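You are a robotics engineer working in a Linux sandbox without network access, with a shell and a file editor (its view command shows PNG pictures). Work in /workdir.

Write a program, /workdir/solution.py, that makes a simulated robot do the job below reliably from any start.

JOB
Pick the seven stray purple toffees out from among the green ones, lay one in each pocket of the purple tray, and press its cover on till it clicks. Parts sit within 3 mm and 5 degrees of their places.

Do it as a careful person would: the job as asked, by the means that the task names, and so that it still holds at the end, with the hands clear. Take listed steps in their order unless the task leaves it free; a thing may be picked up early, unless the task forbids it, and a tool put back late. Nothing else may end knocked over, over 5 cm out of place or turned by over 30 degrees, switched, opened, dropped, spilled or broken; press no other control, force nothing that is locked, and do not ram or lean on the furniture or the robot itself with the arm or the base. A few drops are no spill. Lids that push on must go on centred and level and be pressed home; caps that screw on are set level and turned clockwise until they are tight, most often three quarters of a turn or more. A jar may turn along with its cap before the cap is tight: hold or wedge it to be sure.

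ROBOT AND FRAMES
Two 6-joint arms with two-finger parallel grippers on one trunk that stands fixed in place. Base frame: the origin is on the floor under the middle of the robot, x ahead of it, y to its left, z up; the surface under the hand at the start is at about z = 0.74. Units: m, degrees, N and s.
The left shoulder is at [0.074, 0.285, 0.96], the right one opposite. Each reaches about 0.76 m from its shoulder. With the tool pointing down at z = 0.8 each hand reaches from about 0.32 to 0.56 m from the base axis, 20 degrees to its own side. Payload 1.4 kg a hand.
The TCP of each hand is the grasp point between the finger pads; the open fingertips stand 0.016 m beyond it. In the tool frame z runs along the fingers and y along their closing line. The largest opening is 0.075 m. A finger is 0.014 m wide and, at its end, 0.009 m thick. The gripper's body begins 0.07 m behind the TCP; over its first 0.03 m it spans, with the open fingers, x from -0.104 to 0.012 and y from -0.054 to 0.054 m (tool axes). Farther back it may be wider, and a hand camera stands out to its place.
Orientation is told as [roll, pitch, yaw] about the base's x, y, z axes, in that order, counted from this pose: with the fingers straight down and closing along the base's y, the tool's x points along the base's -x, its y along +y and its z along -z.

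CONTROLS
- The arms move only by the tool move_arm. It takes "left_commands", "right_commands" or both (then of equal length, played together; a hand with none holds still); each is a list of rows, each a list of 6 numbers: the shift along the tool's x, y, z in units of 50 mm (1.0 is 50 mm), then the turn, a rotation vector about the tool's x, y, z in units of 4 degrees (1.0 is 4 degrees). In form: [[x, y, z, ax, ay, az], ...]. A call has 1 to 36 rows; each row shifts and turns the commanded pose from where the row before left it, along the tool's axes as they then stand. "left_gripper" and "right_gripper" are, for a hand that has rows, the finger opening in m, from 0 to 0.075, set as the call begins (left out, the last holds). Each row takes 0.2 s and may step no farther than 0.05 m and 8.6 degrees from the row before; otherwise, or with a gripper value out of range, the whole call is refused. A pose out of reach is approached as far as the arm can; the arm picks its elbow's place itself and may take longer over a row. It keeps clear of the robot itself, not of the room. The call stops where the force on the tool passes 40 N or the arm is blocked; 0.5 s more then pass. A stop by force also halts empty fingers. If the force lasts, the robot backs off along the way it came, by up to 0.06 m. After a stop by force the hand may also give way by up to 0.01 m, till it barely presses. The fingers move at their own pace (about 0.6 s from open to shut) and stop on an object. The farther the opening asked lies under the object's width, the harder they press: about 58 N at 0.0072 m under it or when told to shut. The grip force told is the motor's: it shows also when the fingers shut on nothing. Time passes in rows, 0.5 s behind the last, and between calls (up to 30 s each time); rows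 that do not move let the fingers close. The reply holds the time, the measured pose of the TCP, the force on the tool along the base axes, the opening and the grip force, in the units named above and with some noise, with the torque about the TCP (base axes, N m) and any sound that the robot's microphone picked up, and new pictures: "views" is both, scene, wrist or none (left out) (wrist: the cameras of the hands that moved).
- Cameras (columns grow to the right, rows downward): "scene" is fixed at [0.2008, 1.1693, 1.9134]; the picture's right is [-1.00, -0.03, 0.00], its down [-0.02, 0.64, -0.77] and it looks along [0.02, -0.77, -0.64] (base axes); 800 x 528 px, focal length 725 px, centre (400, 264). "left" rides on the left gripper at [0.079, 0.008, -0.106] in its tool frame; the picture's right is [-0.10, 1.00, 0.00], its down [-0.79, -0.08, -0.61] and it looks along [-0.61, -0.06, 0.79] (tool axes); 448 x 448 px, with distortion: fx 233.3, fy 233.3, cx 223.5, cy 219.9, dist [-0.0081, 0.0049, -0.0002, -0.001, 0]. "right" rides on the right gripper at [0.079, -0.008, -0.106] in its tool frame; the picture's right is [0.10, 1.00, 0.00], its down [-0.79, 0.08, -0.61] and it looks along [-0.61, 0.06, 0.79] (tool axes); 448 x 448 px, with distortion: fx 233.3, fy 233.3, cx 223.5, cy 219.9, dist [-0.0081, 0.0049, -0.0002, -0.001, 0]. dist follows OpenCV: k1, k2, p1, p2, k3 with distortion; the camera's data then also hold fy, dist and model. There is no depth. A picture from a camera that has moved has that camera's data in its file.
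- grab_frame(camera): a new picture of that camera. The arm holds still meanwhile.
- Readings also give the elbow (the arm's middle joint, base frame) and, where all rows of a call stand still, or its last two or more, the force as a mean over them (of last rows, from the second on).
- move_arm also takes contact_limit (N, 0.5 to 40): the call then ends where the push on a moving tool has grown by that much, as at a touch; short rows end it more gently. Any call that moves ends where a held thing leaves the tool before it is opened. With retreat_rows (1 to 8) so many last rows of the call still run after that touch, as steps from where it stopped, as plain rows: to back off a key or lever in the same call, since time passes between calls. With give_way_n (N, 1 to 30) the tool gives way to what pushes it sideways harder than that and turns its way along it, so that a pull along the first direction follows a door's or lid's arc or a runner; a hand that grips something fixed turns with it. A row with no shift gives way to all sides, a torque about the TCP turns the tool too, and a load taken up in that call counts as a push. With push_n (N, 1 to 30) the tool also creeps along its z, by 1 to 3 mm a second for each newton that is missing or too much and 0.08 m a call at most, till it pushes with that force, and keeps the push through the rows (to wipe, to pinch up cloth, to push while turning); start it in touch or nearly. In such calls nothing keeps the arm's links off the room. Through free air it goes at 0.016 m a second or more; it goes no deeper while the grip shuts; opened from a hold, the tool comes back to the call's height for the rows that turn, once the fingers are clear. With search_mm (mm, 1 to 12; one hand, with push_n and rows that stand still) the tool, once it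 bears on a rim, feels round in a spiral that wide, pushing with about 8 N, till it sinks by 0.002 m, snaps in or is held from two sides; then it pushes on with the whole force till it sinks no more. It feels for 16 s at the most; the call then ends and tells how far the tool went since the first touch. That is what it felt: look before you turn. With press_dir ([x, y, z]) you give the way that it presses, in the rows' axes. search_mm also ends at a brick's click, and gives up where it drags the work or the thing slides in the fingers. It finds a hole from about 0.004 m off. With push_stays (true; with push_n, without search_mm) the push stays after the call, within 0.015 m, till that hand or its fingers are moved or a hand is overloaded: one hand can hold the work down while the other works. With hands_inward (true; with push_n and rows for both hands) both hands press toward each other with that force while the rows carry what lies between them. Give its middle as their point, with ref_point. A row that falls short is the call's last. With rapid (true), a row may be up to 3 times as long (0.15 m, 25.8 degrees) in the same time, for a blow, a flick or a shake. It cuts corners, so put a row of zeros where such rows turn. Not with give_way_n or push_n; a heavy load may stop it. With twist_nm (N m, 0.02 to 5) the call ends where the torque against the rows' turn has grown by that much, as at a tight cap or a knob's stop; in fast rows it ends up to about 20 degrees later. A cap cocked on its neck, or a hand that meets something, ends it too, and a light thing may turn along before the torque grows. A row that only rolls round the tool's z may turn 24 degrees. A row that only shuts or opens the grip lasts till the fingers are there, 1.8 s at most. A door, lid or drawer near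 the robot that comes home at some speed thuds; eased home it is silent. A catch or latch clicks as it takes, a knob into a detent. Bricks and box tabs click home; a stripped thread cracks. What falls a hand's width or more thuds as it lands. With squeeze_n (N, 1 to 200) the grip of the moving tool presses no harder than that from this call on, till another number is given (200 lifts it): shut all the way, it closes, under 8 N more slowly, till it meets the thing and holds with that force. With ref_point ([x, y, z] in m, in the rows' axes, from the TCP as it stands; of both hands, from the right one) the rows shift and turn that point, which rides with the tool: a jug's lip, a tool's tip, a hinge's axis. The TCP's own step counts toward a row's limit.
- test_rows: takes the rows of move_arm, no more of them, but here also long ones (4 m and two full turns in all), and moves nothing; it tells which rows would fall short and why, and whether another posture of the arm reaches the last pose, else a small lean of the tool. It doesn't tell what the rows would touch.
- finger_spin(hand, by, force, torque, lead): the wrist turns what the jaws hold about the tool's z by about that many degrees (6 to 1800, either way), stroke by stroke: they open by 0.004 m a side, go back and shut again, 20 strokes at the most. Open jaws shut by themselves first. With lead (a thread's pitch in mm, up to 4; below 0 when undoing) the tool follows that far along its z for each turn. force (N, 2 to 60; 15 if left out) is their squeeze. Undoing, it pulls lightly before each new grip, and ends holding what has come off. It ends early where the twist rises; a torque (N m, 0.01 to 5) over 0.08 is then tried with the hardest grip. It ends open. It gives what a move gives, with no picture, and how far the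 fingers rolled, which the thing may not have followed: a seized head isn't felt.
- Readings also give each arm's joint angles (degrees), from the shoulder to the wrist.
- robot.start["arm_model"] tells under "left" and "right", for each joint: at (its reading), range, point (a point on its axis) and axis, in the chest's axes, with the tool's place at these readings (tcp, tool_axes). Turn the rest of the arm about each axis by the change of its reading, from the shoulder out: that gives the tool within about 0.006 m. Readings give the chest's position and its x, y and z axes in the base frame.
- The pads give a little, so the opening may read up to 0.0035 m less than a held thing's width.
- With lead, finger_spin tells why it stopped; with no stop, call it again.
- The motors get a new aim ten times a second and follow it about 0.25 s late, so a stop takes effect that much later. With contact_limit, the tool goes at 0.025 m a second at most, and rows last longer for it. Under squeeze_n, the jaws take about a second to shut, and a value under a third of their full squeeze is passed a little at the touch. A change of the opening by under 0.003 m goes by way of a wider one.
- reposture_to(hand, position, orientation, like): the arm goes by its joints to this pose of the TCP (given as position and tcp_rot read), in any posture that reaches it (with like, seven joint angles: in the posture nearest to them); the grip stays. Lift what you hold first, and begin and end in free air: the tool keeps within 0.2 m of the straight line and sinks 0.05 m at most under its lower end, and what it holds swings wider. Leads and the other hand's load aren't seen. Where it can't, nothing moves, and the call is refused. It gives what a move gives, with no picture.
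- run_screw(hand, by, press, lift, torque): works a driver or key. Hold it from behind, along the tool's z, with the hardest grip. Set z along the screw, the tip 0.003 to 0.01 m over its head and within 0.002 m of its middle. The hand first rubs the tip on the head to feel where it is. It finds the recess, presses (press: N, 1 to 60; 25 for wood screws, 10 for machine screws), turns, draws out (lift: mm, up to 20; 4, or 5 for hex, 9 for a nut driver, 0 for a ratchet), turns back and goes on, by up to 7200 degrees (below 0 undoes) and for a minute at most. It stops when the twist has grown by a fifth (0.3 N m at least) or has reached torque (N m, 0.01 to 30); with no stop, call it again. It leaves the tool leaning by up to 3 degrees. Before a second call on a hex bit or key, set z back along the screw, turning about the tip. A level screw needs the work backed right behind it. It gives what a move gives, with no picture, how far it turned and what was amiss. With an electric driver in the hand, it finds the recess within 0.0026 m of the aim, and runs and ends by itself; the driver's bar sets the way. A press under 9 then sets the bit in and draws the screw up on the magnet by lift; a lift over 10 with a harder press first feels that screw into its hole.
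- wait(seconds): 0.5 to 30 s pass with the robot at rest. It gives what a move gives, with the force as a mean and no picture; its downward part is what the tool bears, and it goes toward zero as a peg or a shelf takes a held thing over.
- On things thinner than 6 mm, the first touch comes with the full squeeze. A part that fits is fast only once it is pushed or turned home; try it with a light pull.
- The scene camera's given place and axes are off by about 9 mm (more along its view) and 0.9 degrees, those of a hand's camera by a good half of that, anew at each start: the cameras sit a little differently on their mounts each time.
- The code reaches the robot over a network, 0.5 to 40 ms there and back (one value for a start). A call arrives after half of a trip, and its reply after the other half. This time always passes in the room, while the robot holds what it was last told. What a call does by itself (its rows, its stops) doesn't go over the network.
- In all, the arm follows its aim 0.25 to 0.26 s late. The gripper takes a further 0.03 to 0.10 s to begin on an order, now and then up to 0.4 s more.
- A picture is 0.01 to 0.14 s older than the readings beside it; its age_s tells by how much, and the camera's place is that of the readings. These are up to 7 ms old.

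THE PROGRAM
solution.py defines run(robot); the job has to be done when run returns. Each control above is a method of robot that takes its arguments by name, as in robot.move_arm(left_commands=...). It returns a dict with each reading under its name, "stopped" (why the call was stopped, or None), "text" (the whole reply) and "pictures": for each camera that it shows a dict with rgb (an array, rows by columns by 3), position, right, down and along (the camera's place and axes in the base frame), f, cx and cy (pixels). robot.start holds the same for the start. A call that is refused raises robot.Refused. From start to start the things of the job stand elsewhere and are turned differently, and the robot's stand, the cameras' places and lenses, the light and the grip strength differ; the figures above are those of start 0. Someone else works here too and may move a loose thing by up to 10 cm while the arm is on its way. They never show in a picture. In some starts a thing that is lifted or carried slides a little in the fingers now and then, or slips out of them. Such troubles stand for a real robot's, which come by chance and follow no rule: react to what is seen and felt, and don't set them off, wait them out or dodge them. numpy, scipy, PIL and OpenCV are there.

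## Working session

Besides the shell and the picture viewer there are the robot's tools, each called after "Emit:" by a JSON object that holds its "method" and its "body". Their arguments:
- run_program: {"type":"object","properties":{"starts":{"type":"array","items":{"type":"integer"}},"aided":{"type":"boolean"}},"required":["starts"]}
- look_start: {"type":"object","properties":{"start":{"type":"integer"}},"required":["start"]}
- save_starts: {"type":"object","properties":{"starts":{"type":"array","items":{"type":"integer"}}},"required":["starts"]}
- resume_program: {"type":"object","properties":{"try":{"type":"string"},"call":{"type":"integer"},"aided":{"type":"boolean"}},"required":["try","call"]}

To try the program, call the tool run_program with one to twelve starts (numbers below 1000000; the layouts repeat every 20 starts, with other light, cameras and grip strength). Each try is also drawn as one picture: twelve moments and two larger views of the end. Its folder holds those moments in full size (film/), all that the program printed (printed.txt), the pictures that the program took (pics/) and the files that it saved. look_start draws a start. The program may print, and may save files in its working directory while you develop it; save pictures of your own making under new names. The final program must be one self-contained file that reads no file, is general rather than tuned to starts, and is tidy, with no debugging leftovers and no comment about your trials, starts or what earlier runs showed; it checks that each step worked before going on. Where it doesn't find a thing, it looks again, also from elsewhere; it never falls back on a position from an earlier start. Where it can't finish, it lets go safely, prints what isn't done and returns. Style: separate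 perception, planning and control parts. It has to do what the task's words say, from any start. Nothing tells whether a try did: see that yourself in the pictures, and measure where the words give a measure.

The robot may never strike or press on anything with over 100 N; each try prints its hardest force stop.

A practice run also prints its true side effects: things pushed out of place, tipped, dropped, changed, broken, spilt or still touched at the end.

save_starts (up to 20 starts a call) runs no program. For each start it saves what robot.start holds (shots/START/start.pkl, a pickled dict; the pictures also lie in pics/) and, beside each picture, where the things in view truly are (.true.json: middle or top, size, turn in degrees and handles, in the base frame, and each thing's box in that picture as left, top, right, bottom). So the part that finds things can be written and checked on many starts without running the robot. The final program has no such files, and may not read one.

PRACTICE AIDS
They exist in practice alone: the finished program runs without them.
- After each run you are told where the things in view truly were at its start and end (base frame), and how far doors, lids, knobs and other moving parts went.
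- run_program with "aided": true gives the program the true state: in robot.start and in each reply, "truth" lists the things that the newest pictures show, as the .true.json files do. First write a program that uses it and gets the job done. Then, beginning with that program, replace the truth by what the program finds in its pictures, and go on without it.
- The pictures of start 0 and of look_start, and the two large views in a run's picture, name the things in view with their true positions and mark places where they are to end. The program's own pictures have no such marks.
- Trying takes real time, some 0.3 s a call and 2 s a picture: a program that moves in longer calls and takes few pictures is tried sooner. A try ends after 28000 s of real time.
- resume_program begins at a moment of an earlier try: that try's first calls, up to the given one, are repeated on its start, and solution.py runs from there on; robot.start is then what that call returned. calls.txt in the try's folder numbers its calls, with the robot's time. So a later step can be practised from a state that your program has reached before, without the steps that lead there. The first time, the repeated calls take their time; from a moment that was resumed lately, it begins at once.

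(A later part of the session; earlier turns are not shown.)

```bash
cd /workdir; cat dev/p1.py | head -520
```

```text
"""Sort the purple toffees into the tasting tray and press its cover on.

The joint readings are degrees off and the hand cameras sit loosely, so every
fine step is steered by pictures: outlines of the parts are fitted to the hand
camera's image, and the camera is tied to the tool by finding the fingertips.
The right hand fills and closes the tray; the left hand brings within its reach
the toffees that lie too far away.

Lengths are in metres and angles in radians. Poses are 4 x 4 matrices.
"""
from collections import namedtuple
from dataclasses import dataclass
from itertools import product

import cv2
import numpy as np
from scipy.ndimage import map_coordinates
from scipy.spatial.transform import Rotation

MM = 1e-3
DEG = np.pi / 180

# The parts. A toffee's frame is at its middle, those of the others lie under theirs.
TABLE_Z = 0.74
TOFFEE_HALF = np.array([15.5, 30, 8]) * MM
LYING_Z = TABLE_Z + 4 * MM + TOFFEE_HALF[2]
BIN_HALF, BIN_WALL = np.array([160, 135]) * MM, 4 * MM
BIN_RIM_PROFILE = np.array([(-135, -27), (35, 50)]) * MM    # height over y: the front is lower
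TRAY_HALF = np.array([101, 85]) * MM
DECK_HALF = np.array([94.2, 78.3]) * MM
FLANGE_H, POCKET_FLOOR_H, DECK_H = 4.7 * MM, 6.2 * MM, 14 * MM
POCKET_HALF = np.array([17.7, 32.3]) * MM
LINER_INSET = 1.15 * MM
POCKETS = np.array([(44.2 * (i - 1.5), -36.1) for i in range(4)]
                   + [(44.2 * (i - 1), 36.1) for i in range(3)]) * MM
COVER_HALF = np.array([98, 82, 14.4]) * MM
HANDLE_HALF = np.array([7.6, 24.3, 10.7]) * MM
HANDLE_H = 2 * COVER_HALF[2] + HANDLE_HALF[2]
COVER_HOME_H = 6 * MM

# The robot. The plate that carries the arms overhangs the table's near edge.
FINGERS_DOWN = np.diag([-1.0, 1.0, -1.0])
FULL_OPENING = 75 * MM
FINGER_REACH, FINGER_HALF_WIDTH = 14 * MM, 7 * MM
FINGER_STEPS = ((-7, 7, 9, 14), (-34, 7, 14, 4), (-42, 7, 22, -13))    # in mm: from x, to x, thickness, end z
SEEN_TIP = np.array([7.5, 1.7, 12.7]) * MM
PLATE_X, PLATE_Z = 0.165, 0.865
STAND_Z = 0.875     # the top of the display that stands to the left of the bin


# ------------------------------------------------------------------ geometry

def rotation(vector):
    return Rotation.from_rotvec(vector).as_matrix()


def rotvec(matrix):
    return Rotation.from_matrix(matrix).as_rotvec()


def pose(rot=np.eye(3), pos=(0, 0, 0)):
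    frame = np.eye(4)
    frame[:3, :3], frame[:3, 3] = rot, pos
    return frame


def flat_pose(x, y, z, yaw):
    return pose(rotation([0, 0, yaw]), (x, y, z))


def inverse(frame):
    return pose(frame[:3, :3].T, -frame[:3, :3].T @ frame[:3, 3])


def transform(frame, points):
    return np.asarray(points) @ frame[:3, :3].T + frame[:3, 3]


def small_move(six):
    return pose(rotation(six[3:]), six[:3])


def shifted(frame, x=0.0, y=0.0, z=0.0):
    return pose(frame[:3, :3], frame[:3, 3] + (x, y, z))


def gap(frame, goal):
    """Shift and turn, along the base axes, that take frame to goal."""
    return np.r_[goal[:3, 3] - frame[:3, 3], rotvec(goal[:3, :3] @ frame[:3, :3].T)]


def moved(frame, six):
    return pose(rotation(six[3:]) @ frame[:3, :3], frame[:3, 3] + six[:3])


def apart(frame, other):
    """The level distance between two poses."""
    return np.linalg.norm(frame[:2, 3] - other[:2, 3])


def yaw_of(frame):
    return np.arctan2(frame[1, 0], frame[0, 0])


def flattened(frame):
    return flat_pose(*frame[:3, 3], np.arctan2(-frame[0, 1], frame[1, 1]))


def both_ways(frame):
    """A symmetric part's pose and the same turned by half a turn."""
    return [frame, frame @ flat_pose(0, 0, 0, np.pi)]


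def wrap(angle, period=2 * np.pi):
    return (angle + period / 2) % period - period / 2


def orthonormal(matrix):
    u, _, vt = np.linalg.svd(matrix)
    return u @ vt


def tool_pose(pos, yaw, lean=0.0):
    """Fingers down; a positive lean points them away from the hand's camera."""
    return pose(rotation([0, 0, yaw]) @ rotation([0, -lean, 0]) @ FINGERS_DOWN, pos)


def with_z(points, z=0.0):
    return np.concatenate([points, np.broadcast_to(z, points.shape[:-1])[..., None]], axis=-1)


def underside(half):
    """The lower corners of a box."""
    return np.array(list(product((-1, 1), (-1, 1), (-1,)))) * half


SIDES = np.array([(1.0, 0), (-1, 0), (0, 1), (0, -1)])


def rectangle_points(half, step, inset):
    """Points along the sides of a rectangle, with their outward normals."""
    points, normals = [], []
    for normal in SIDES:
        along = np.array([-normal[1], normal[0]])
        reach = np.abs(along) @ half - inset
        spots = np.linspace(-reach, reach, int(2 * reach / step) + 1)[:, None]
        points.append(normal * half + spots * along)
        normals.append(normal + 0 * spots)
    return np.vstack(points), np.vstack(normals)


def box_silhouette(half, height, eye, step):
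    """Points on the edges that bound a box as seen from eye, with their normals and directions."""
    centre = np.array([0, 0, height])
    points, normals, directions = [], [], []
    for axis, along in enumerate(np.eye(3)):
        spots = np.arange(step / 2 - half[axis], half[axis] - step / 4, step)[:, None]
        for one, other in product((-1, 1), repeat=2):
            faces = np.array([one * np.roll(along, 1), other * np.roll(along, 2)])
            if np.ptp(np.sign(faces @ (eye - centre) - np.abs(faces) @ half)) > 0:
                points.append(centre + faces.sum(0) * half + spots * along)
                normals.append(faces.sum(0) + 0 * spots)
                directions.append(along + 0 * spots)
    return np.vstack(points), np.vstack(normals), np.vstack(directions)


def beyond(frame, half, points):
    """How far the points lie outside a rectangle; negative inside it."""
    return (np.abs(transform(inverse(frame), points)[..., :2]) - half).max(-1)


def pocket_poses(tray):
    """The poses of toffees that sit in the pockets."""
    return [tray @ flat_pose(x, y, POCKET_FLOOR_H + TOFFEE_HALF[2], 0) for x, y in POCKETS]


def robust_fit(residuals, spreads, scale, start=None, rounds=3):
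    """Gauss-Newton with a Cauchy loss and a zero-mean prior of the given spreads."""
    information = np.diag(np.asarray(spreads) ** -2.0)
    x = np.zeros(len(spreads)) if start is None else start
    for _ in range(rounds):
        r = residuals(x)
        jac = np.array([residuals(x + step) - r for step in 1e-6 * np.eye(len(x))]).T / 1e-6
        weight = 1 / (1 + (r / scale) ** 2) / max(scale, 0.6) ** 2
        hessian = jac.T @ (jac * weight[:, None]) + information
        x = x - np.linalg.solve(hessian, jac.T @ (weight * r) + information @ x)
    return x


# ---------------------------------------------------------------- perception

WIDE, NARROW = (9, 6, 4, 2.5), (4, 3, 2.5)    # search radii for edges, in pixels

Fit = namedtuple("Fit", "pose hits")


def sample(image, pixels):
    return map_coordinates(image, [pixels[..., 1], pixels[..., 0]], order=1, cval=np.nan)


class View:
    """A white-balanced picture, scaled so that the table has a brightness of about 1."""

    def __init__(self, picture):
        self.focal = np.array([picture["f"], picture.get("fy", picture["f"])])
        self.centre = np.array([picture["cx"], picture["cy"]])
        self.dist = np.array(picture.get("dist", np.zeros(5)), float)
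        axes = np.array([picture["right"], picture["down"], picture["along"]]).T
        self.pose = pose(orthonormal(axes), picture["position"])
        rgb = np.asarray(picture["rgb"], np.float32)
        pixels = rgb[::3, ::3].reshape(-1, 3)
        grey = pixels[np.ptp(pixels, axis=1) <= max(0.25, np.percentile(
            np.ptp(pixels, axis=1) / (pixels.mean(1) + 1), 20)) * (pixels.mean(1) + 1)]
        light = grey[grey.mean(1) >= 0.6 * np.percentile(grey.mean(1), 90)]
        self.rgb = rgb / np.maximum(np.median(light, axis=0), 1)
        self.red, self.green, self.blue = self.rgb.transpose(2, 0, 1)
        self.soft = cv2.GaussianBlur(self.rgb, (0, 0), 0.8)
        self.tint = self.soft[..., 1:].min(2) - self.soft[..., 0]
        self.purple = (self.soft[..., 2] - self.soft[..., 1]) / (self.soft.mean(2) + 0.1)

    def project(self, points):
        depth = np.maximum(points[..., 2], 1e-3)
        x, y = points[..., 0] / depth, points[..., 1] / depth
        k1, k2, p1, p2, k3 = self.dist
        r2 = np.minimum(x * x + y * y, 4)
        gain = 1 + r2 * (k1 + r2 * (k2 + r2 * k3))
        bent = np.stack([x * gain + 2 * p1 * x * y + p2 * (r2 + 2 * x * x),
                         y * gain + p1 * (r2 + 2 * y * y) + 2 * p2 * x * y], -1)
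        return bent * self.focal + self.centre

    def edges(self, image, frame, points, normals, radius, along=None):
        """The strongest rise in brightness near each model point, along its normal."""
        along = np.cross([0, 0, 1.0], normals) if along is None else along
        at = self.project(transform(frame, points))
        tangent = self.project(transform(frame, points + MM * along)) - at
        tangent /= np.linalg.norm(tangent, axis=1)[:, None] + 1e-9
        normal = np.c_[-tangent[:, 1], tangent[:, 0]]
        outward = self.project(transform(frame, points + MM * normals)) - at
        normal *= np.sign((normal * outward).sum(1))[:, None]
        steps = np.arange(-radius - 1, radius + 1.01, 0.25)
        line = at[:, None] + steps[None, :, None] * normal[:, None]
        profile = sum(sample(image, line + k * tangent[:, None]) for k in (-0.7, 0, 0.7)) / 3
        rise, steps = np.nan_to_num(profile[:, 8:] - profile[:, :-8]), steps[4:-4]
        peak = rise.max(1)
        near_peak = np.abs(steps - steps[rise.argmax(1)][:, None]) < 2
        weight = np.clip(rise - peak[:, None] / 2, 0, None) * near_peak
        offset = (weight * steps).sum(1) / (weight.sum(1) + 1e-9)
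        peak = peak * np.isfinite(profile).all(1) * (np.abs(offset) < radius - 0.5)
        return at + offset[:, None] * normal, normal, peak


class Matches:
    """Model points paired with the picture's edges."""

    def __init__(self, *parts):
        points, pixels, normals, self.good = map(np.concatenate, zip(*parts))
        self.points, self.pixels, self.normals = points[self.good], pixels[self.good], normals[self.good]

    def errors(self, view, frame):
        return ((view.project(transform(frame, self.points)) - self.pixels) * self.normals).sum(1)

    def hits(self, view, frame, within=1.2):
        """For every model point, whether an edge was found right at it."""
        hit = self.good.copy()
        hit[self.good] = np.abs(self.errors(view, frame)) < within
        return hit


TRAY_BORDER, TRAY_BORDER_OUT = rectangle_points(TRAY_HALF, 5 * MM, 12 * MM)


def match_tray(view, frame, radius):
    """The tray's border, then its pockets; which edge shows depends on where the camera is."""
    eye = inverse(frame)[:3, 3]
    away = TRAY_BORDER_OUT
    flange, deck, eye_at = np.abs(away) @ TRAY_HALF, np.abs(away) @ DECK_HALF, away @ eye[:2]
    side_shows = eye_at > flange
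    deck_hides = ~side_shows & ((deck - eye_at) / (eye[2] - DECK_H) > (flange - eye_at) / (eye[2] - FLANGE_H))
    border = with_z(TRAY_BORDER + away * np.where(deck_hides, deck - flange, 0)[:, None],
                    np.where(side_shows, 0, np.where(deck_hides, DECK_H, FLANGE_H)))
    rim, out = rectangle_points(POCKET_HALF, 5 * MM, 5 * MM)
    rim, out = (POCKETS[:, None] + rim).reshape(-1, 2), np.tile(out, (len(POCKETS), 1))
    slope = ((eye[:2] - rim) * out).sum(1) / (eye[2] - DECK_H)
    liner_shows = slope * (DECK_H - POCKET_FLOOR_H) < LINER_INSET
    rim = with_z(rim - out * (LINER_INSET * liner_shows)[:, None], np.where(liner_shows, POCKET_FLOOR_H, DECK_H))
    points = np.vstack([border, rim])
    pixels, normals, rise = view.edges(view.green, frame, points, with_z(np.vstack([away, -out])), radius)
    inside, outside = pixels - 2.5 * normals, pixels + 2.5 * normals
    good = ((rise > 0.1) & (sample(view.purple, inside) > 0.2) & (sample(view.purple, outside) < 0.15)
            & (sample(view.green, outside) > 0.4))
    return Matches((points, pixels, normals, good))


def border_found(hits):
    """Whether the tray's border pins it down both ways."""
    sides = [hits[:len(TRAY_BORDER)][TRAY_BORDER_OUT @ out > 0.5].mean() for out in SIDES]
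    return min(max(sides[:2]), max(sides[2:])) > 0.25 and hits.sum() >= 50


BIN_BORDER, BIN_BORDER_OUT = rectangle_points(BIN_HALF, 8 * MM, 15 * MM)


def bin_outline(eye):
    """Where the tint of the bin's clear walls ends: at the rim, or at the foot of a wall seen from outside."""
    from_inside = BIN_BORDER_OUT @ eye[:2] < np.abs(BIN_BORDER_OUT) @ BIN_HALF
    return with_z(BIN_BORDER, np.interp(BIN_BORDER[:, 1], *BIN_RIM_PROFILE) * from_inside)


def match_bin(view, frame, radius):
    points = bin_outline(inverse(frame)[:3, 3])
    pixels, normals, rise = view.edges(-view.tint, frame, points, with_z(BIN_BORDER_OUT), radius)
    both_sides = pixels + np.array([-2.5, 2.5])[:, None, None] * normals
    inside, outside = sample(view.tint, both_sides)
    good = (rise > 0.01) & (inside - outside > 0.015) & (outside > -0.06) & (sample(view.green, both_sides) > 0.45).all(0)
    return Matches((points, pixels, normals, good))


def toffee_outline():
    """Points on the two crimps: halfway up each tooth, and along the crimps' sides."""
    ends = [(x, s * 28.25, 0, 0, s, 0) for s in (-1, 1) for x in np.arange(-13.95, 14, 3.1)]
    sides = [(s * 15.4, e * y, 0, s, 0, 0) for e in (-1, 1) for s in (-1, 1) for y in (21, 23, 25, 27)]
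    table = np.array(ends + sides, float)
    return table[:, :3] * MM, table[:, 3:]


TOFFEE_EDGE, TOFFEE_EDGE_OUT = toffee_outline()


def match_toffee(view, frame, radius):
    pixels, normals, rise = view.edges(view.blue, frame, TOFFEE_EDGE, TOFFEE_EDGE_OUT, radius)
    inside, outside = pixels - 2.5 * normals, pixels + 2.5 * normals
    dark, light = sample(view.soft[..., 2], inside), sample(view.soft[..., 2], outside)
    crimp = sample(view.purple, inside) > np.where(sample(view.soft[..., 1], inside) < 0.15, -0.02, 0.1)
    good = (rise > 0.07) & (dark < 0.5) & (light > 1.4 * dark) & crimp
    return Matches((TOFFEE_EDGE, pixels, normals, good))


def handle_edges(view, frame, radius):
    points, out, along = box_silhouette(HANDLE_HALF, HANDLE_H, inverse(frame)[:3, 3], 2 * MM)
    pixels, normals, rise = view.edges(view.green, frame, points, out, radius, along)
    inside, outside = sample(view.purple, pixels - 2.5 * normals), sample(view.purple, pixels + 2.5 * normals)
    return points, pixels, normals, (rise > 0.06) & (inside > 0.25) & (outside < 0.7 * inside)


def shell_edges(view, frame, radius):
    points, out, along = box_silhouette(COVER_HALF, COVER_HALF[2], inverse(frame)[:3, 3], 5 * MM)
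    pixels, normals, rise = view.edges(view.red, frame, points, out, radius, along)
    inside = pixels - 2.5 * normals
    return points, pixels, normals, (rise > 0.03) & (sample(view.green, inside) > 0.45) & (sample(view.purple, inside) < 0.15)


def match_handle(view, frame, radius):
    return Matches(handle_edges(view, frame, radius))


def match_cover(view, frame, radius):
    return Matches(handle_edges(view, frame, radius), shell_edges(view, frame, radius))


def find_fingertips(view, mount, opening):
    """The camera's pose on the tool from where the fingertips show, or None if they are unclear."""
    tips = np.array([SEEN_TIP * (1, side, 1) + (0, side * opening / 2, 0) for side in (-1, 1)])
    zoom, found = 8, []
    for column, row in view.project(transform(inverse(mount), tips)).astype(int):
        patch = cv2.resize(view.green[row - 35:row + 55, column - 35:column + 35], None,
                           fx=zoom, fy=zoom, interpolation=cv2.INTER_CUBIC)
        dark, light = np.percentile(patch, 6), np.median(patch[:20 * zoom])
        count, labels = cv2.connectedComponents((patch < (dark + light) / 2).astype(np.uint8))
        rows, columns = np.nonzero(labels == np.bincount(labels[-1], minlength=count + 1)[1:].argmax() + 1)
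        if light < 1.8 * dark or len(rows) == 0 or rows.min() == 0:
            return None
        point = columns[rows < rows.min() + 1.5 * zoom]
        if np.ptp(point) > 9 * zoom:
            return None
        found.append((column - 35.5 + (point.mean() + 0.5) / zoom, row - 35.5 + rows.min() / zoom))

    def errors(x):
        return (view.project(transform(inverse(moved(mount, x)), tips)) - found).ravel() * 4

    x = robust_fit(errors, [30 * MM] * 3 + [1.5 * DEG] * 3, 2.0, rounds=25)
    plausible = np.abs(x[:3]).max() < 16 * MM and np.abs(x[3:]).max() < 2 * DEG
    return moved(mount, x) if plausible else None


class Eye:
    """A hand's camera, and what it tells about the hand's true tilt and height.

    The reading's error is kept as two tilts, in and across the arm's own vertical
    plane, and a height. It is learnt from things that are known to lie flat.
    """

    def __init__(self, mount):
        self.mount, self.calibrated = mount, False
        self.error = np.zeros(3)
        self.view = self.reading = self.bearing = self.levelled_at = None

    def take(self, picture, reading, bearing):
        self.view, self.reading, self.bearing = View(picture), reading, bearing

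    def offset(self, bearing, change=0.0):
        tilt_out, tilt_round, height = self.error + change
        return np.r_[0, 0, height, rotation([0, 0, bearing]) @ (tilt_out, tilt_round, 0)]

    def camera(self, change=0.0):
        return moved(self.reading, self.offset(self.bearing, change)) @ self.mount

    def look_up(self, image, points):
        return sample(image, self.view.project(transform(inverse(self.camera()), points)))

    def from_above(self, image, centre, reach, z, cell):
        """A square map of the image laid on the plane at height z, with each cell's place."""
        span = np.arange(-round(reach / cell), round(reach / cell) + 1) * cell
        places = np.dstack(np.meshgrid(centre[0] + span, centre[1] + span))
        return self.look_up(image, with_z(places, z)).astype(np.float32), places

    def doubt(self):
        """Grows from 0 to 1 with the way that the hand has come since its error was learnt."""
        if self.levelled_at is None:
            return 3.0
        way = gap(self.levelled_at, self.reading)
        return min(1.0, np.linalg.norm(way[:3]) / 0.06 + np.linalg.norm(way[3:]) / (20 * DEG))

    def level(self, things, believable, doubt):
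        """Fit things (match, pose) that lie flat, and the hand's error with them; None if it isn't believable."""
        tilt, slack = (0.15 + doubt) * DEG, (2 + 8 * min(doubt, 1)) * MM
        spreads = np.r_[tilt, tilt, slack / 2, np.tile([slack, slack, slack / 0.15], len(things))]

        def placed(x):
            return [moved(frame, np.r_[dx, dy, 0, 0, 0, turn])
                    for (_, frame), (dx, dy, turn) in zip(things, x[3:].reshape(-1, 3))]

        def seen(x):
            to_camera = inverse(self.camera(x[:3]))
            return [to_camera @ frame for frame in placed(x)]

        def errors(x):
            return np.concatenate([m.errors(self.view, frame) for m, frame in zip(matches, seen(x))])

        x = np.zeros(len(spreads))
        for radius in WIDE if doubt > 0.4 else NARROW:
            matches = [match(self.view, frame, radius) for (match, _), frame in zip(things, seen(x))]
            x = robust_fit(errors, spreads, radius / 5, x)
        hits = matches[0].hits(self.view, seen(x)[0])
        dbg('level', things[0][0].__name__, len(things), placed(x)[0][:3, 3] / MM, yaw_of(placed(x)[0]) / DEG, hits.sum(), len(hits), (self.error + x[:3]) / [DEG, DEG, MM], believable(hits))
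        if not believable(hits):
            return None
        self.error, self.levelled_at = self.error + x[:3], self.reading
        return placed(x)[0]

    def fit(self, match, frame, spreads, radii):
        """Fit one thing in all six ways; spreads are along and about its own axes."""
        start = inverse(self.camera()) @ frame
        x = np.zeros(6)
        for radius in radii:
            matches = match(self.view, start @ small_move(x), radius)
            x = robust_fit(lambda x: matches.errors(self.view, start @ small_move(x)), spreads, radius / 5, x)
        return Fit(frame @ small_move(x), matches.hits(self.view, start @ small_move(x)))

    def hits(self, match, frame, within):
        seen = inverse(self.camera()) @ frame
        return match(self.view, seen, within + 2).hits(self.view, seen, within)


def template_search(top, places, template, reach, yaws):
    """Best score and yaw at every cell for a template given as a function of its own x and y."""
    cell = places[0, 1, 0] - places[0, 0, 0]
    span = np.arange(-round(reach / cell), round(reach / cell) + 1) * cell
    x, y = np.meshgrid(span, span)
    scores = []
    for yaw in yaws:
        kernel = template(x * np.cos(yaw) + y * np.sin(yaw), y * np.cos(yaw) - x * np.sin(yaw))
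        kernel = (kernel / kernel[kernel > 0].sum()).astype(np.float32)
        scores.append(cv2.filter2D(np.nan_to_num(top), -1, kernel, borderType=cv2.BORDER_CONSTANT))
    return np.max(scores, axis=0), np.asarray(yaws)[np.argmax(scores, axis=0)]


def peaks(score, yaw, places, z, least, room):
    """Poses at the best scores, no two within room (half sizes) of each other."""
    found = []
    while score.max() > least and len(found) < 12:
        best = np.unravel_index(score.argmax(), score.shape)
        found.append(flat_pose(*places[best], z, yaw[best]))
        local = transform(inverse(found[-1]), with_z(places, z))
        score = np.where((np.abs(local[..., :2]) < room).all(2), 0, score)
    return found


def tray_template(x, y):
    plastic = (np.abs(x) < TRAY_HALF[0]) & (np.abs(y) < TRAY_HALF[1])
    weight = np.where(plastic, 1.0, -1.0 * ((np.abs(x) < TRAY_HALF[0] + 0.02) & (np.abs(y) < TRAY_HALF[1] + 0.02)))
    for px, py in POCKETS:
        weight[(np.abs(x - px) < POCKET_HALF[0]) & (np.abs(y - py) < POCKET_HALF[1])] = -0.7
    return weight


def toffee_template(x, y):
    x, y = np.abs(x) / MM, np.abs(y) / MM
    return np.select([(x < 15) & (y < 18), (x < 15) & (y < 29), (x < 21) & (y < 35)], [0.15, 1.0, -0.6], 0.0)


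def handle_template(x, y):
    x, y = np.abs(x) / MM, np.abs(y) / MM
    return np.select([(x < 8) & (y < 25), (x < 18) & (y < 40), (x < 30) & (y < 52)], [1.0, 0.0, -0.3], 0.0)


def plastic_colour(view):
    return np.clip(view.purple / 0.3, 0, 1) * np.clip((view.soft[..., 2] - 0.35) / 0.25, 0, 1)


def crimp_colour(view):
    return np.clip((view.purple - 0.08) / 0.17, 0, 1) * np.clip((0.6 - view.soft[..., 2]) / 0.25, 0, 1)


def find_tray(eye, centre, reach):
    top, places = eye.from_above(plastic_colour(eye.view), centre, reach + 0.14, TABLE_Z + 0.012, 3 * MM)
    score, yaw = template_search(top, places, tray_template, 0.16, np.arange(0, 360, 4) * DEG)
    for guess in peaks(score, yaw, places, TABLE_Z, 0.25, TRAY_HALF)[:1]:
        return follow_tray(eye, guess)
    return None
```

```bash
cd /workdir; sed -n 520,740p dev/p1.py
```

```text
def follow_tray(eye, tray, close=False):
    """The tray's pose near where it was, or None. Close up, only a part of it has to show."""
    if close:
        return eye.level([(match_tray, tray)], lambda hits: hits.sum() >= 30, eye.doubt())
    return eye.level([(match_tray, tray)], border_found, max(eye.doubt(), 1))


def search_bin(eye, guess, reach, turn, step):
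    """The pose on a grid round the guess at which the bin's outline best divides tinted from clear."""
    tint = np.where((eye.view.soft[..., 1] > 0.45) & (eye.view.tint > -0.06), eye.view.tint, np.nan)
    outline = bin_outline((inverse(guess) @ eye.camera())[:3, 3])[::2]
    pairs = outline + np.array([-0.7, 0.7])[:, None, None] * step * with_z(BIN_BORDER_OUT[::2])
    span = np.linspace(-reach, reach, 2 * round(reach / step) + 1)
    shifts = np.array(list(product(span, span, (0,))))
    found = []
    for yaw in np.linspace(-turn, turn, 2 * round(turn * 0.2 / step) + 1):
        turned = guess @ flat_pose(0, 0, 0, yaw)
        inside, outside = eye.look_up(tint, transform(turned, pairs)[:, None] + shifts[:, None])
        score = np.nansum(np.clip((inside - outside) / 0.04, -1, 1), axis=1) - np.linalg.norm(shifts, axis=1) / reach
        found.append((score.max(), shifted(turned, *shifts[score.argmax()])))
    dbg('bin score', max(f[0] for f in found))
    return max(found, key=lambda scored: scored[0])[1]


def find_bin(eye, guess, reach, turn, believable=lambda hits: hits.sum() >= 12):
    """The bin's pose near the guess, or None. The eye is levelled on it and on the toffees that lie in it."""
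    for step, test in ((10 * MM, np.any), (4 * MM, believable)):
        guess = search_bin(eye, guess, reach, turn, step)
        things, camera = [(match_bin, guess)], eye.camera()[:3, 3]
        for toffee in find_toffees(eye, guess[:3, 3], 0.19):
            if toffee[2, 3] < LYING_Z + 2.5 * step and beyond(guess, BIN_HALF, toffee[:3, 3]) < 0:
                ray = toffee[:3, 3] - camera
                things.append((match_toffee, flat_pose(*(camera + ray * (LYING_Z - camera[2]) / ray[2]), yaw_of(toffee))))
        guess, reach, turn = eye.level(things, test, max(eye.doubt(), 1)), 28 * MM, 4 * DEG
        if guess is None:
            break
    return guess


def three_walls(hits):
    return hits.sum() >= 24 and sum(hits[BIN_BORDER_OUT @ out > 0.5].sum() >= 4 for out in SIDES) >= 3


def fit_toffee(eye, guess):
    return eye.fit(match_toffee, flattened(guess), np.array([10 * MM, 10 * MM, 6 * MM, 0.7 * DEG, 0.7 * DEG, 8 * DEG]), WIDE)


def find_toffees(eye, centre, reach, z=LYING_Z):
    """The purple toffees that show clearly within reach of centre."""
    top, places = eye.from_above(crimp_colour(eye.view), centre, reach + 0.04, z, 2 * MM)
    score, yaw = template_search(top, places, toffee_template, 0.042, np.arange(0, 180, 6) * DEG)
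    score[np.linalg.norm(places - centre[:2], axis=2) > reach] = 0
    guesses = peaks(score, yaw, places, z, 0.45, (0.027, 0.05))
    fits = [fit_toffee(eye, guess) for guess in guesses]
    dbg('toffees', [((f.pose[:3, 3] / MM).round().astype(int).tolist(), round(float(f.hits.mean()), 2)) for f in fits])
    return [fit.pose for fit in fits if fit.hits.mean() > 0.55]


def follow_toffee(eye, toffee):
    """The toffee's pose near where it was, or None."""
    fit = fit_toffee(eye, toffee)
    dbg('toffee', fit.pose[:3, 3] / MM, yaw_of(fit.pose) / DEG, fit.hits.mean())
    if fit.hits.mean() > 0.6:
        return fit.pose
    for found in find_toffees(eye, toffee[:3, 3], 15 * MM, toffee[2, 3]):
        return max(both_ways(found), key=lambda way: way[:3, 0] @ toffee[:3, 0])
    return None


def toffee_top():
    x, y = np.meshgrid(np.arange(-11, 12.0), np.arange(-17, 18.0))
    return np.dstack([x, y, 8 * np.sqrt((1 - (x / 18) ** 2) * (1 - (y / 23) ** 2))]) * MM


TOFFEE_TOP = toffee_top()


def wrapper_print(eye, toffee):
    """The print on a toffee's top, freed of the lighting, as a unit vector."""
    pixels = eye.view.project(transform(inverse(eye.camera()) @ toffee, TOFFEE_TOP)).astype(np.float32)
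    shade = np.log(cv2.remap(eye.view.soft, pixels, None, cv2.INTER_LINEAR) + 0.03)
    hue = shade - shade.mean(2, keepdims=True)
    parts = hue - hue.mean((0, 1)), shade - cv2.GaussianBlur(shade, (0, 0), 3)
    return np.concatenate([part.ravel() / (np.linalg.norm(part) + 1e-6) for part in parts]) / np.sqrt(2)


def climb(score, starts, steps):
    """The best of the starts, improved by ever smaller steps."""
    best = np.array(max(starts, key=score), float)
    for share in (1, 1, 0.5, 0.5, 0.25):
        best = max(best + share * np.array(steps) * list(product((0, -1, 1), repeat=len(best))), key=score)
    return best


def follow_held_toffee(eye, toffee, first_print):
    """The pose of a toffee in the fingers, which may have slid or swivelled in them; None if it is lost."""
    def slid(along, up, swivel):
        return toffee @ small_move(np.array([0, along * MM, up * MM, swivel * DEG, 0, 0]))

    def likeness(slide):
        return wrapper_print(eye, slid(*slide)) @ first_print

    as_before = likeness((0, 0, 0))
    dbg('held', as_before, likeness((-1, 0, 0)), likeness((1, 0, 0)))
    if as_before > max(0.7, likeness((-1, 0, 0)), likeness((1, 0, 0))):
        return toffee
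    best = climb(likeness, product(np.arange(-21, 22, 1.5), (0, -6, -12), range(-45, 46, 15)), (1, 1.5, 5))
    dbg('slipped', best, likeness(best))
    if likeness(best) < max(0.6, as_before + 0.03):
        return toffee if as_before > 0.6 else None
    fit = eye.fit(match_toffee, slid(*best), np.array([0.3 * MM, 2 * MM, 2 * MM, 5 * DEG, 0.3 * DEG, 0.3 * DEG]), NARROW)
    both_ends = min(fit.hits[TOFFEE_EDGE_OUT[:, 1] == end].mean() for end in (-1, 1)) >= 0.6
    dbg('refit', gap(np.eye(4), inverse(toffee) @ fit.pose) / ([MM] * 3 + [DEG] * 3), fit.hits.mean(), both_ends)
    return fit.pose if both_ends else slid(*best)


def follow_released_toffee(eye, pocket, first_print):
    """The pose of a toffee that was let go over the pocket, or None."""
    def lying(x, y, turn):
        return pocket @ flat_pose(x * MM, y * MM, 0, turn * DEG)

    def likeness(offset):
        return wrapper_print(eye, lying(*offset)) @ first_print

    best = climb(likeness, product(np.arange(-6, 7, 1.5), np.arange(-12, 13, 1.5), (0,)), (1, 1, 3))
    dbg('released', best, likeness(best))
    return lying(*best) if likeness(best) > 0.5 else None


def pocket_state(eye, pocket):
    """'empty', 'filled' (a toffee sits in it as it should) or 'unclear'."""
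    floor = transform(pocket, np.array(list(product((-9, 0, 9), range(-22, 23, 4), (-8,)))) * MM)
    bare = (eye.look_up(eye.view.green, floor) > 0.45) & (eye.look_up(eye.view.purple, floor) < 0.1)
    if bare.mean() > 0.95:
        return "empty"
    rim = with_z(rectangle_points(POCKET_HALF + 3 * MM, 2 * MM, 0)[0], DECK_H - POCKET_FLOOR_H - TOFFEE_HALF[2])
    deck = eye.look_up(eye.view.soft[..., 2], transform(pocket, rim))
    covered = deck < 0.45 * np.nanmedian(deck)
    dbg('pocket', bare.mean(), covered.sum(), np.nanmin(deck) / np.nanmedian(deck), np.isfinite(deck).mean())
    return "filled" if bare.mean() < 0.3 and covered.sum() <= 1 and np.isfinite(deck).mean() > 0.7 else "unclear"


def fit_cover(eye, guess, radii=WIDE):
    return eye.fit(match_cover, guess, np.array([8 * MM, 8 * MM, 5 * MM, 2 * DEG, 2 * DEG, 5 * DEG]), radii)


def follow_cover(eye, cover):
    """The cover's pose near where it was, or None."""
    cover = eye.fit(match_handle, cover, np.array([10 * MM, 10 * MM, 2 * MM, 0.3 * DEG, 0.3 * DEG, 6 * DEG]), WIDE).pose
    fit = fit_cover(eye, cover)
    dbg('cover', fit.pose[:3, 3] / MM, rotvec(fit.pose[:3, :3] @ flattened(fit.pose)[:3, :3].T)[:2] / DEG, yaw_of(fit.pose) / DEG, fit.hits.mean())
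    return fit.pose if fit.hits.mean() > 0.45 else None


def follow_held_cover(eye, cover):
    """The pose of the cover in the fingers, which may have slid or swivelled in them; None if it is lost."""
    hits = eye.hits(match_cover, cover, 1.2).mean()
    starts = [cover @ pose(pos=(0, 0, HANDLE_H)) @ small_move(np.array([0, 0, -drop * MM, swivel * DEG, 0, 0]))
              @ pose(pos=(0, 0, -HANDLE_H)) for drop, swivel in product((0, 6), (0, -6, 6))]
    best = max((fit_cover(eye, start) for start in starts[:1 if hits > 0.6 else None]), key=lambda fit: fit.hits.sum())
    dbg('cover held', hits, gap(np.eye(4), inverse(cover) @ best.pose) / ([MM] * 3 + [DEG] * 3), best.hits.mean())
    if best.hits.mean() < hits + 0.12:
        return cover if hits > 0.3 else None
    return best.pose if best.hits.mean() > 0.4 else None


def find_cover(eye, centre, reach):
    top, places = eye.from_above(plastic_colour(eye.view), centre, reach + 0.06, TABLE_Z + HANDLE_H, 2 * MM)
    score, yaw = template_search(top, places, handle_template, 0.06, np.arange(0, 180, 6) * DEG)
    for guess in peaks(score, yaw, places, TABLE_Z, 0.5, (0.03, 0.04))[:4]:
        cover = follow_cover(eye, guess)
        if cover is not None:
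            return cover
    return None


class Surroundings:
    """What is in the fingers' way round a place: toffees, whatever can't be seen, the bin's walls and the tray."""

    CELL, TOFFEE_TOP_Z = 1 * MM, LYING_Z + TOFFEE_HALF[2] + 1 * MM

    def __init__(self, eye, bin_pose, tray, centre, reach, toffee=None):
        blue, places = eye.from_above(eye.view.soft[..., 2], centre, reach, LYING_Z, self.CELL)
        taken = ~(blue > 0.6 * np.nanpercentile(blue, 70))
        if toffee is not None:
            camera = eye.camera()[:3, 3]
            at_its_height = camera + (with_z(places, LYING_Z) - camera) * (toffee[2, 3] - camera[2]) / (LYING_Z - camera[2])
            taken &= beyond(toffee, TOFFEE_HALF[:2], at_its_height) > 2.5 * MM
        taken = cv2.morphologyEx(taken.astype(np.uint8), cv2.MORPH_OPEN, np.ones((3, 3), np.uint8))
        taken = cv2.morphologyEx(taken, cv2.MORPH_CLOSE, np.ones((5, 5), np.uint8))
        self.distance = self.CELL * (cv2.distanceTransform(1 - taken, cv2.DIST_L2, 3)
                                     - cv2.distanceTransform(taken, cv2.DIST_L2, 3))
        self.corner, self.bin, self.tray, self.toffee = places[0, 0], bin_pose, tray, toffee
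        self.in_bin = beyond(bin_pose, BIN_HALF, centre) < 0
        dbg_map(self, blue, taken)

    def from_toffees(self, points):
        level = np.nan_to_num(sample(self.distance, (points[..., :2] - self.corner) / self.CELL), nan=-0.02)
        up = (points[..., 2] - self.TOFFEE_TOP_Z) / TOFFEE_HALF[2] + 1
        rounding = TOFFEE_HALF[0] * (1 - np.sqrt(1 - np.clip(up, 0, 1) ** 2))
        return np.maximum(level + rounding, points[..., 2] - self.TOFFEE_TOP_Z).min(-1)

    def from_walls(self, points):
        outside = beyond(self.bin, BIN_HALF, points)
        rim = TABLE_Z + np.interp(transform(inverse(self.bin), points)[..., 1], *BIN_RIM_PROFILE)
        wall = np.maximum(-outside - BIN_WALL if self.in_bin else outside, points[..., 2] - rim)
        tray = np.maximum(beyond(self.tray, TRAY_HALF, points), points[..., 2] - TABLE_Z - DECK_H)
        return np.minimum(wall, tray).min(-1)

    def clears_stand(self, points):
        left_of_bin = transform(inverse(self.bin), points)[:, 0] < -BIN_HALF[0] - 15 * MM
        return not np.any(left_of_bin & (points[:, 2] < STAND_Z))

    def room(self, points):
        """The least distance from the points to anything; negative inside it."""
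        return np.minimum(self.from_toffees(points), self.from_walls(points))
```

```bash
cd /workdir; cat dev/p2.py
```

```text
# ------------------------------------------------------------------ planning

LIFT = 64 * MM              # takes a toffee from the bin's floor over its rim
TIP_ABOVE_BASE = 3.5 * MM   # how far the fingertips stay above a toffee's underside
SLIDING_OPENING = 12 * MM

# The tool's pose in the thing's frame as it grips, and as it comes down, which is tilted next to a wall.
Grip = namedtuple("Grip", "tool entry opening cost")


class Kinematics:
    """The arm's joints as the robot describes them."""

    def __init__(self, start, side):
        model = start["arm_model"][side]
        self.used = [i for i, axis in enumerate(model["axis"]) if np.any(axis)]
        chest = pose(np.array(start["chest axes"]).T, start["chest position"])
        self.at = np.array(model["at"])[self.used] * DEG
        self.limits = np.array(model["range"])[self.used] * DEG + (3 * DEG, -3 * DEG)
        self.limits[2, 0] = max(self.limits[2, 0], 25 * DEG)
        self.points = transform(chest, np.array(model["point"])[self.used])
        axes = np.array(model["axis"])[self.used] @ chest[:3, :3].T
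        self.axes = axes / np.linalg.norm(axes, axis=1)[:, None]
        self.tool = chest @ pose(orthonormal(np.array(model["tool_axes"]).T), model["tcp"])

    def bearing(self, pos):
        return np.arctan2(pos[1] - self.points[0, 1], pos[0] - self.points[0, 0])

    def distance(self, pos):
        return np.linalg.norm(pos[:2] - self.points[0, :2])

    def forward(self, joints):
        frame, points, axes = np.eye(4), [], []
        for turn, point, axis in zip(rotation(self.axes * (joints - self.at)[:, None]), self.points, self.axes):
            points.append(transform(frame, point))
            axes.append(frame[:3, :3] @ axis)
            frame = frame @ pose(turn, point - turn @ point)
        frame = frame @ self.tool
        return frame, np.vstack([np.cross(axes, frame[:3, 3] - points).T, np.transpose(axes)])

    def solve(self, goal):
        """Joint angles that reach the goal with some room to spare, or None."""
        bearing = self.bearing(goal[:3, 3])
        roll = wrap(bearing - yaw_of(goal @ pose(FINGERS_DOWN)))
        if abs(roll) > np.abs(self.limits[5]).max() + 15 * DEG:
            return None
        joints = np.array([bearing * np.sign(self.axes[0, 2]), 0.6, 1.7, 0.9, np.pi / 2,
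                           roll * np.sign(self.axes[5] @ self.tool[:3, 2])])
        weight = np.array([1, 1, 1, 0.2, 0.2, 0.2])
        for _ in range(14):
            joints = np.clip(joints, *self.limits.T)
            frame, jac = self.forward(joints)
            error, jac = weight * gap(frame, goal), jac * weight[:, None]
            if np.linalg.norm(error) < 2e-5:
                return joints
            step = np.linalg.solve(jac.T @ jac + 1e-5 * np.eye(6), jac.T @ error)
            joints = joints + step * min(1, 0.5 / np.abs(step).max())
        return None


def body_points(tool, opening):
    """The outer corners of the gripper and its camera."""
    jaw = opening / 2 / MM
    corners = ((7, jaw + 18, 0), (12, max(jaw + 26, 35), -70), (-60, max(jaw + 26, 45), -70), (-104, 25, -70),
               (29, 10, -90), (95, 15, -100))
    return transform(tool, np.array([(x, side * y, z) for side in (-1, 1) for x, y, z in corners]) * MM)


def clears_plate(tool, opening):
    """Whether the hand keeps clear of the robot's own plate, with some room for steering."""
    corners = body_points(tool, opening)
    return not np.any((corners[:, 0] < PLATE_X + 7 * MM) & (corners[:, 2] < PLATE_Z + 4 * MM))


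def grip_on(heading, lean, tip_height, along=0.0):
    """The tool's pose in a thing's frame, along being towards the side away from the camera.

    tip_height is how far the fingers' lowest corner stays above the thing's origin.
    """
    drop = FINGER_REACH * np.cos(lean) + FINGER_HALF_WIDTH * abs(np.sin(lean))
    offset = along - 10 * MM * np.sin(lean)
    return tool_pose((offset * np.cos(heading), offset * np.sin(heading), tip_height + drop), heading, lean)


def toffee_grips():
    for heading, lean, along, opening in product((90, -90), (-15, -10, -5, 0, 8), range(-15, 16, 5), (42, 37)):
        tool = grip_on(heading * DEG, lean * DEG, TIP_ABOVE_BASE - TOFFEE_HALF[2], along * MM)
        yield Grip(tool, tool, opening * MM, 0.2 * abs(lean + 8) + 0.15 * abs(along) + (42 - opening))


TOFFEE_GRIPS = sorted(toffee_grips(), key=lambda grip: grip.cost)
FINGER_EDGES = np.array([(x, y, z) for first, last, thickness, z in FINGER_STEPS
                         for x in np.linspace(first, last, (last - first) // 7 + 1) for y in (0, thickness)]) * MM


def finger_points(tool, opening):
    """Points on the fingers' lower edges."""
    one = FINGER_EDGES + (0, opening / 2, 0)
    return transform(tool, np.vstack([one, one * (1, -1, 1)]))


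def tilted(grip, tilt):
    """The grip with an entry that is tilted sideways about the fingertips."""
    if tilt == 0:
        return grip
    pivot = pose(pos=(0, 0, FINGER_REACH - 5 * MM))
    entry = grip.tool @ pivot @ pose(rotation([tilt, 0, 0])) @ inverse(pivot)
    lowest = finger_points(entry, grip.opening)[:, 2].min() + TOFFEE_HALF[2]
    return grip._replace(entry=shifted(entry, z=max(2 * MM - lowest, 0)), cost=grip.cost + 0.4 * abs(tilt) / DEG)


def ranked_grips(toffee, surroundings, wanted_room=5 * MM):
    """Grips whose fingers fit between the neighbours, best first."""
    ranked = []
    for upright in TOFFEE_GRIPS:
        if not surroundings.clears_stand(body_points(toffee @ upright.tool, upright.opening)):
            continue
        best = -np.inf
        for tilt in (0, 8, -8, 15, -15):
            grip = tilted(upright, tilt * DEG)
            points = finger_points(toffee @ grip.entry, grip.opening)
            wall = surroundings.from_walls(points)
            room = min(wall, surroundings.from_toffees(points) + 1 * MM)
            if room > 1 * MM and wall > best + 1 * MM:
                ranked.append(grip._replace(cost=grip.cost + 4 * max(wanted_room - room, 0) / MM))
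            best = max(best, wall)
            if best > wanted_room:
                break
    return sorted(ranked, key=lambda grip: grip.cost)


def can_take(hand, toffee, grip):
    return hand.can_work_at(toffee @ grip.entry, grip.opening) and (
        grip.entry is grip.tool or hand.can_work_at(toffee @ grip.tool, 35 * MM))


def camera_x(hand, tool):
    return (tool @ hand.eye.mount)[0, 3]


def way_to_put(hand, place, tool, opening, tilt=0.0, least_camera_x=0.0):
    """The load's pose at the place, turned so that the hand can hold it there; or None.

    The tilt tips a toffee on its underside and adds to the tool's lean.
    """
    pivot = pose(pos=(0, 0, -TOFFEE_HALF[2]))
    for way in sorted(both_ways(place), key=lambda way: (way @ tool)[0, 0]):
        way = way @ pivot @ pose(rotation(-tilt * tool[:3, 1])) @ inverse(pivot)
        if camera_x(hand, way @ tool) >= least_camera_x and hand.can_work_at(way @ tool, opening):
            return way
    return None


def sight_line(hand, place):
    """How far forward the camera should be to see the place past the plate, as far as that can be had."""
    return min(PLATE_X + 4 * MM, place[0, 3] + 46 * MM - hand.eye.mount[0, 3])


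def tipped_to_put(hand, place, tool):
    """The toffee's pose at the place, tipped no more than reach and sight call for; or None."""
    best, least = None, np.inf
    for tilt in range(-12, 13, 2):
        way = way_to_put(hand, place, tool, 38 * MM, tilt * DEG)
        if way is not None:
            cost = tilt ** 2 / 6 + max(sight_line(hand, place) - camera_x(hand, way @ tool), 0) / MM
            best, least = (way, cost) if cost < least else (best, least)
    return best


def plan_move(hand, toffee, grips, places):
    """A grip on the toffee and the number of the first place that it can be taken to with it; or None."""
    options = sorted(product(range(len(grips)), (0, -3, -6)), key=lambda pair: grips[pair[0]].cost - 0.7 * pair[1])
    feasible = {}
    for (number, place), (index, tilt) in product(enumerate(places), options):
        grip = grips[index]
        if index not in feasible:
            feasible[index] = can_take(hand, toffee, grip)
        if feasible[index] and way_to_put(hand, place, grip.tool, 38 * MM, tilt * DEG, sight_line(hand, place)) is not None:
            return grip, number
    return None


def can_grip(hand, toffee):
    """Whether the hand could grip the toffee if it lay alone."""
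    return any(can_take(hand, toffee, grip) for grip in TOFFEE_GRIPS)


def presses_on(hand, toffee):
    """The poses in which the hand can set its fingertips on the toffee's back."""
    presses = [toffee @ grip_on(heading * DEG, lean * DEG, TOFFEE_HALF[2])
               for lean, heading in product((-10, 0, 10), (0, 180, 90, -90))]
    return [press for press in presses if hand.can_work_at(press, SLIDING_OPENING)]


TOFFEE_FOOT = with_z(np.vstack([rectangle_points(TOFFEE_HALF[:2], 6 * MM, 1 * MM)[0], [(0, 0), (0, 0.015), (0, -0.015)]]))


def plan_slide(hand, surroundings):
    """A pressing pose on a toffee that can't be gripped, and a shift to where it can; or None."""
    toffee, shifts = surroundings.toffee, []
    foot = transform(toffee, TOFFEE_FOOT)
    for shift in np.array(list(product(range(-40, 41, 5), range(-40, 41, 5), (0,)))) * MM:
        swept = foot + shift * np.array([0.33, 0.66, 1])[:, None, None]
        pushed = -surroundings.from_toffees(swept).min()
        if pushed < 8 * MM and surroundings.from_walls(swept[-1]) > 2 * MM and np.linalg.norm(shift) >= 10 * MM:
            shifts.append((np.linalg.norm(shift) + 4 * max(pushed + 2 * MM, 0), *shift[:2]))
    presses = [press for press in presses_on(hand, toffee) if surroundings.room(finger_points(press, SLIDING_OPENING)) > 1 * MM
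               and surroundings.clears_stand(body_points(press, SLIDING_OPENING))]
    for _, x, y in sorted(shifts):
        there = shifted(toffee, x, y)
        ends = [press for press in presses if hand.reaches(shifted(press, x, y), SLIDING_OPENING)
                and surroundings.from_walls(finger_points(shifted(press, x, y), SLIDING_OPENING)) > 1 * MM]
        if ends and any(can_take(hand, shifted(there, x=-4 * MM), grip) for grip in ranked_grips(there, surroundings)[:40]):
            return ends[0], (x, y)
    return None


def clear_places(surroundings, taker, takers_bin):
    """The roomiest places in the bin, in its frame, from which the taker can grip a toffee with reach to spare."""
    grips = [grip_on(heading * DEG, -15 * DEG, TIP_ABOVE_BASE - TOFFEE_HALF[2]) for heading in (90, -90)]
    points = np.vstack([TOFFEE_FOOT, with_z(rectangle_points(np.array([30, 14]) * MM, 7 * MM, 0)[0])])
    spots = np.array(list(product(range(-105, 106, 5), range(-80, 81, 5), (0,)))) * MM
    scored = []
    for yaw in np.arange(0, 180, 15) * DEG:
        place = flat_pose(0, 0, LYING_Z - TABLE_Z, yaw)
        rooms = surroundings.room(transform(surroundings.bin, transform(place, points) + spots[:, None]))
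        for spot, room in zip(spots[rooms > 0], rooms[rooms > 0]):
            scored.append((min(room, 12 * MM) - 0.03 * taker.arm.distance(transform(takers_bin, spot)), shifted(place, *spot)))
    tried, places = [], []
    for _, place in sorted(scored, key=lambda pair: -pair[0]):
        if all(apart(place, other) > 20 * MM or abs(wrap(yaw_of(place) - yaw_of(other), np.pi)) > 40 * DEG for other in tried):
            tried.append(place)
            if any(all(taker.can_work_at(shifted(takers_bin @ place @ grip, x, y), 42 * MM)
                       for x, y in ((-0.015, 0), (0.01, 0.015))) for grip in grips):
                places.append(place)
        if len(places) == 8:
            break
    return places


def viewpoint(hand, target, distance, turns=(0, 25, 50, -25, 75, -50), leans=(0, 10, 20, 30), rise=0.4):
    """A pose that shows the target clear of the fingers and of the plate, or None.

    turns are from the arm's own direction, in degrees like the leans; rise is the
    tangent of the angle by which the target lies above the picture's middle.
    """
    ray = np.array([0, -rise, 1]) / np.hypot(rise, 1)
    bearing = hand.arm.bearing(target)
    for turn, lean, farther in product(turns, leans, (0, 0.015, 0.03)):
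        tool = tool_pose((0, 0, 0), bearing + np.sign(bearing) * turn * DEG, lean * DEG)
        tool[:3, 3] = target - transform(tool @ hand.eye.mount, ray * (distance + farther))
        camera = (tool @ hand.eye.mount)[:3, 3]
        past_plate = camera[0] + (target[0] - 0.035 - camera[0]) * (camera[2] - PLATE_Z) / (camera[2] - target[2])
        if past_plate > PLATE_X and tool[2, 3] > target[2] + 0.074 and hand.reaches(tool, 42 * MM):
            return tool
    return None


def plan_cover_grip(hand, cover, tray):
    """A grip on the handle, across it or else over its ends, and the cover's place to go with it."""
    home = shifted(tray, z=COVER_HOME_H)
    for headings, opening in (((90, -90), 34 * MM), ((0, 180), 66 * MM)):
        for lean, heading in product((-8, 0, 6, 12, 18, 24, 30), headings):
            tool = grip_on(heading * DEG, lean * DEG, 2 * COVER_HALF[2] + 4 * MM)
            if hand.can_work_at(cover @ tool, opening, 40 * MM) and way_to_put(hand, home, tool, opening) is not None:
                return Grip(tool, tool, opening, 0)
    return None


# ------------------------------------------------------------------- control

STILL = [0.0] * 6


class Setback(Exception):
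    """A step didn't work; the job is taken up again from a new look."""


@dataclass
class Load:
    """What a hand carries."""

    tool: np.ndarray        # the tool's pose in the thing's frame
    taken_at: np.ndarray    # the tool's pose when it gripped
    first_print: np.ndarray = None      # a toffee's print as it looked then


class Hand:
    """Moves one arm, in poses as its eye believes them to be."""

    def __init__(self, robot, side):
        self.robot, self.side = robot, side
        self.arm = Kinematics(robot.start, side)
        self.reply = robot.start
        self.command = self.reading()
        self.eye = Eye(inverse(self.reading()) @ View(robot.start["pictures"][side]).pose)
        self.interrupted = False
        self.sounds = []
        self.load = None

    def read(self, name):
        return self.reply[self.side + "_" + name]

    def reading(self):
        turn = Rotation.from_euler("xyz", self.read("tcp_rot"), degrees=True).as_matrix()
        return pose(turn @ FINGERS_DOWN, self.read("position"))

    def pose(self):
        reading = self.reading()
        return moved(reading, self.eye.offset(self.arm.bearing(reading[:3, 3])))

    def holds(self):
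        return self.read("width") > 8 * MM and self.read("grasp_force") > 4

    def as_read(self, goal):
        return moved(goal, -self.eye.offset(self.arm.bearing(goal[:3, 3])))

    def reaches(self, goal, opening):
        command = self.as_read(goal)
        return clears_plate(command, opening) and self.arm.solve(command) is not None

    def can_work_at(self, goal, opening, lift=LIFT):
        return self.reaches(goal, opening) and self.reaches(shifted(goal, z=lift), opening)

    def send(self, rows, **options):
        self.reply = self.robot.move_arm(**{self.side + "_commands": rows}, **options)
        self.sounds.append(str(self.reply.get("heard", "")))

    def play(self, path, opening=None, rest=0, look=True, **options):
        """Run through the commanded poses, wait for the soft arm to stop swinging, then take a picture."""
        rows = []
        for before, after in zip([self.command] + path, path):
            step = inverse(before) @ after
            rows.append(np.r_[step[:3, 3] / 0.05, rotvec(step[:3, :3]) / (4 * DEG)].tolist())
        if opening is not None:
            options[self.side + "_gripper"] = float(np.clip(opening, 0, FULL_OPENING))
        self.send(rows + [STILL] * rest, **options)
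        self.interrupted = bool(self.reply["stopped"]) or any("out of reach" in key for key in self.reply)
        if self.interrupted:
            self.command = self.reading()
        elif path:
            self.command = path[-1]
        for _ in range(5):
            before = self.reading()
            self.send([STILL], views="wrist" if look else "none")
            if np.linalg.norm(gap(before, self.reading())[:3]) < 0.7 * MM:
                break
        if look:
            reading = self.reading()
            self.eye.take(self.reply["pictures"][self.side], reading, self.arm.bearing(reading[:3, 3]))

    def straight(self, command, step=0.035, **options):
        way = gap(self.command, command)
        count = int(max(np.linalg.norm(way[:3]) / step, np.linalg.norm(way[3:]) / (7 * DEG))) + 1
        path = [moved(self.command, way * (i + 1) / count) for i in range(count)]
        self.follow(path, **options)

    def follow(self, path, **options):
        while len(path) > 30:
            self.play(path[:30], **dict(options, look=False))
            if self.interrupted:
                return self.play([], **dict(options, rest=1))
            path = path[30:]
        self.play(path, **options)

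    def go(self, goal, **options):
        self.straight(self.as_read(goal), **options)

    def nudge(self, six, **options):
        """Move the command by so much, which also works off the joints' friction."""
        self.straight(moved(self.command, np.asarray(six, float)), **options)

    def rise(self, height, **options):
        self.straight(pose(self.command[:3, :3], self.command[:3, 3] * (1, 1, 0)
                           + (0, 0, self.reading()[2, 3] + height)), step=0.02, **options)

    def grip(self, opening, rest=3, **options):
        self.play([], opening=opening, rest=rest, **options)

    def swing(self, goal, **options):
        """Go by the joints, which keeps clear of their limits, and never dip below the ends."""
        command = self.as_read(goal)
        first = np.array(self.read("joint angles"))[self.arm.used] * DEG
        last = self.arm.solve(command)
        if last is None:
            return self.straight(command, **options)
        lowest = min(self.command[2, 3], command[2, 3])
        fine = [self.arm.forward(first + (last - first) * share)[0] for share in np.linspace(0, 1, 21)]
        ways = np.array([gap(a, b) for a, b in zip(fine, fine[1:])])
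        count = int(20 * max(np.linalg.norm(ways[:, :3], axis=1).max() / 0.033,
                             np.linalg.norm(ways[:, 3:], axis=1).max() / (7 * DEG))) + 1
        path = [self.arm.forward(first + (last - first) * i / count)[0] for i in range(count)]
        path = [shifted(frame, z=max(lowest - frame[2, 3], 0)) for frame in path] + [command]
        start = gap(self.command, path[1])
        near = np.linalg.norm(start[:3]) < 0.048 and np.linalg.norm(start[3:]) < 8.3 * DEG
        self.follow(path[1:] if near else [moved(self.command, start / 2)] + path[1:], **options)

    def steer(self, aim, good_enough, tries=7):
        """Nudge towards the pose that aim() reads from the newest picture; True once it is there."""
        trailing = gap(self.reading(), self.command)[:3]
        for attempt in range(tries + 1):
            goal = aim()
            error = gap(self.pose(), goal)
            dbg('steer', error / ([MM] * 3 + [DEG] * 3))
            if good_enough(inverse(goal) @ self.pose()):
                return True
            held_back = np.linalg.norm(gap(self.reading(), self.command)[:3] - trailing) > 12 * MM
            if attempt == tries or held_back:
                return False
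            self.nudge(error * (1 if np.linalg.norm(error[:3]) > 4 * MM else 0.8), step=0.008)
```

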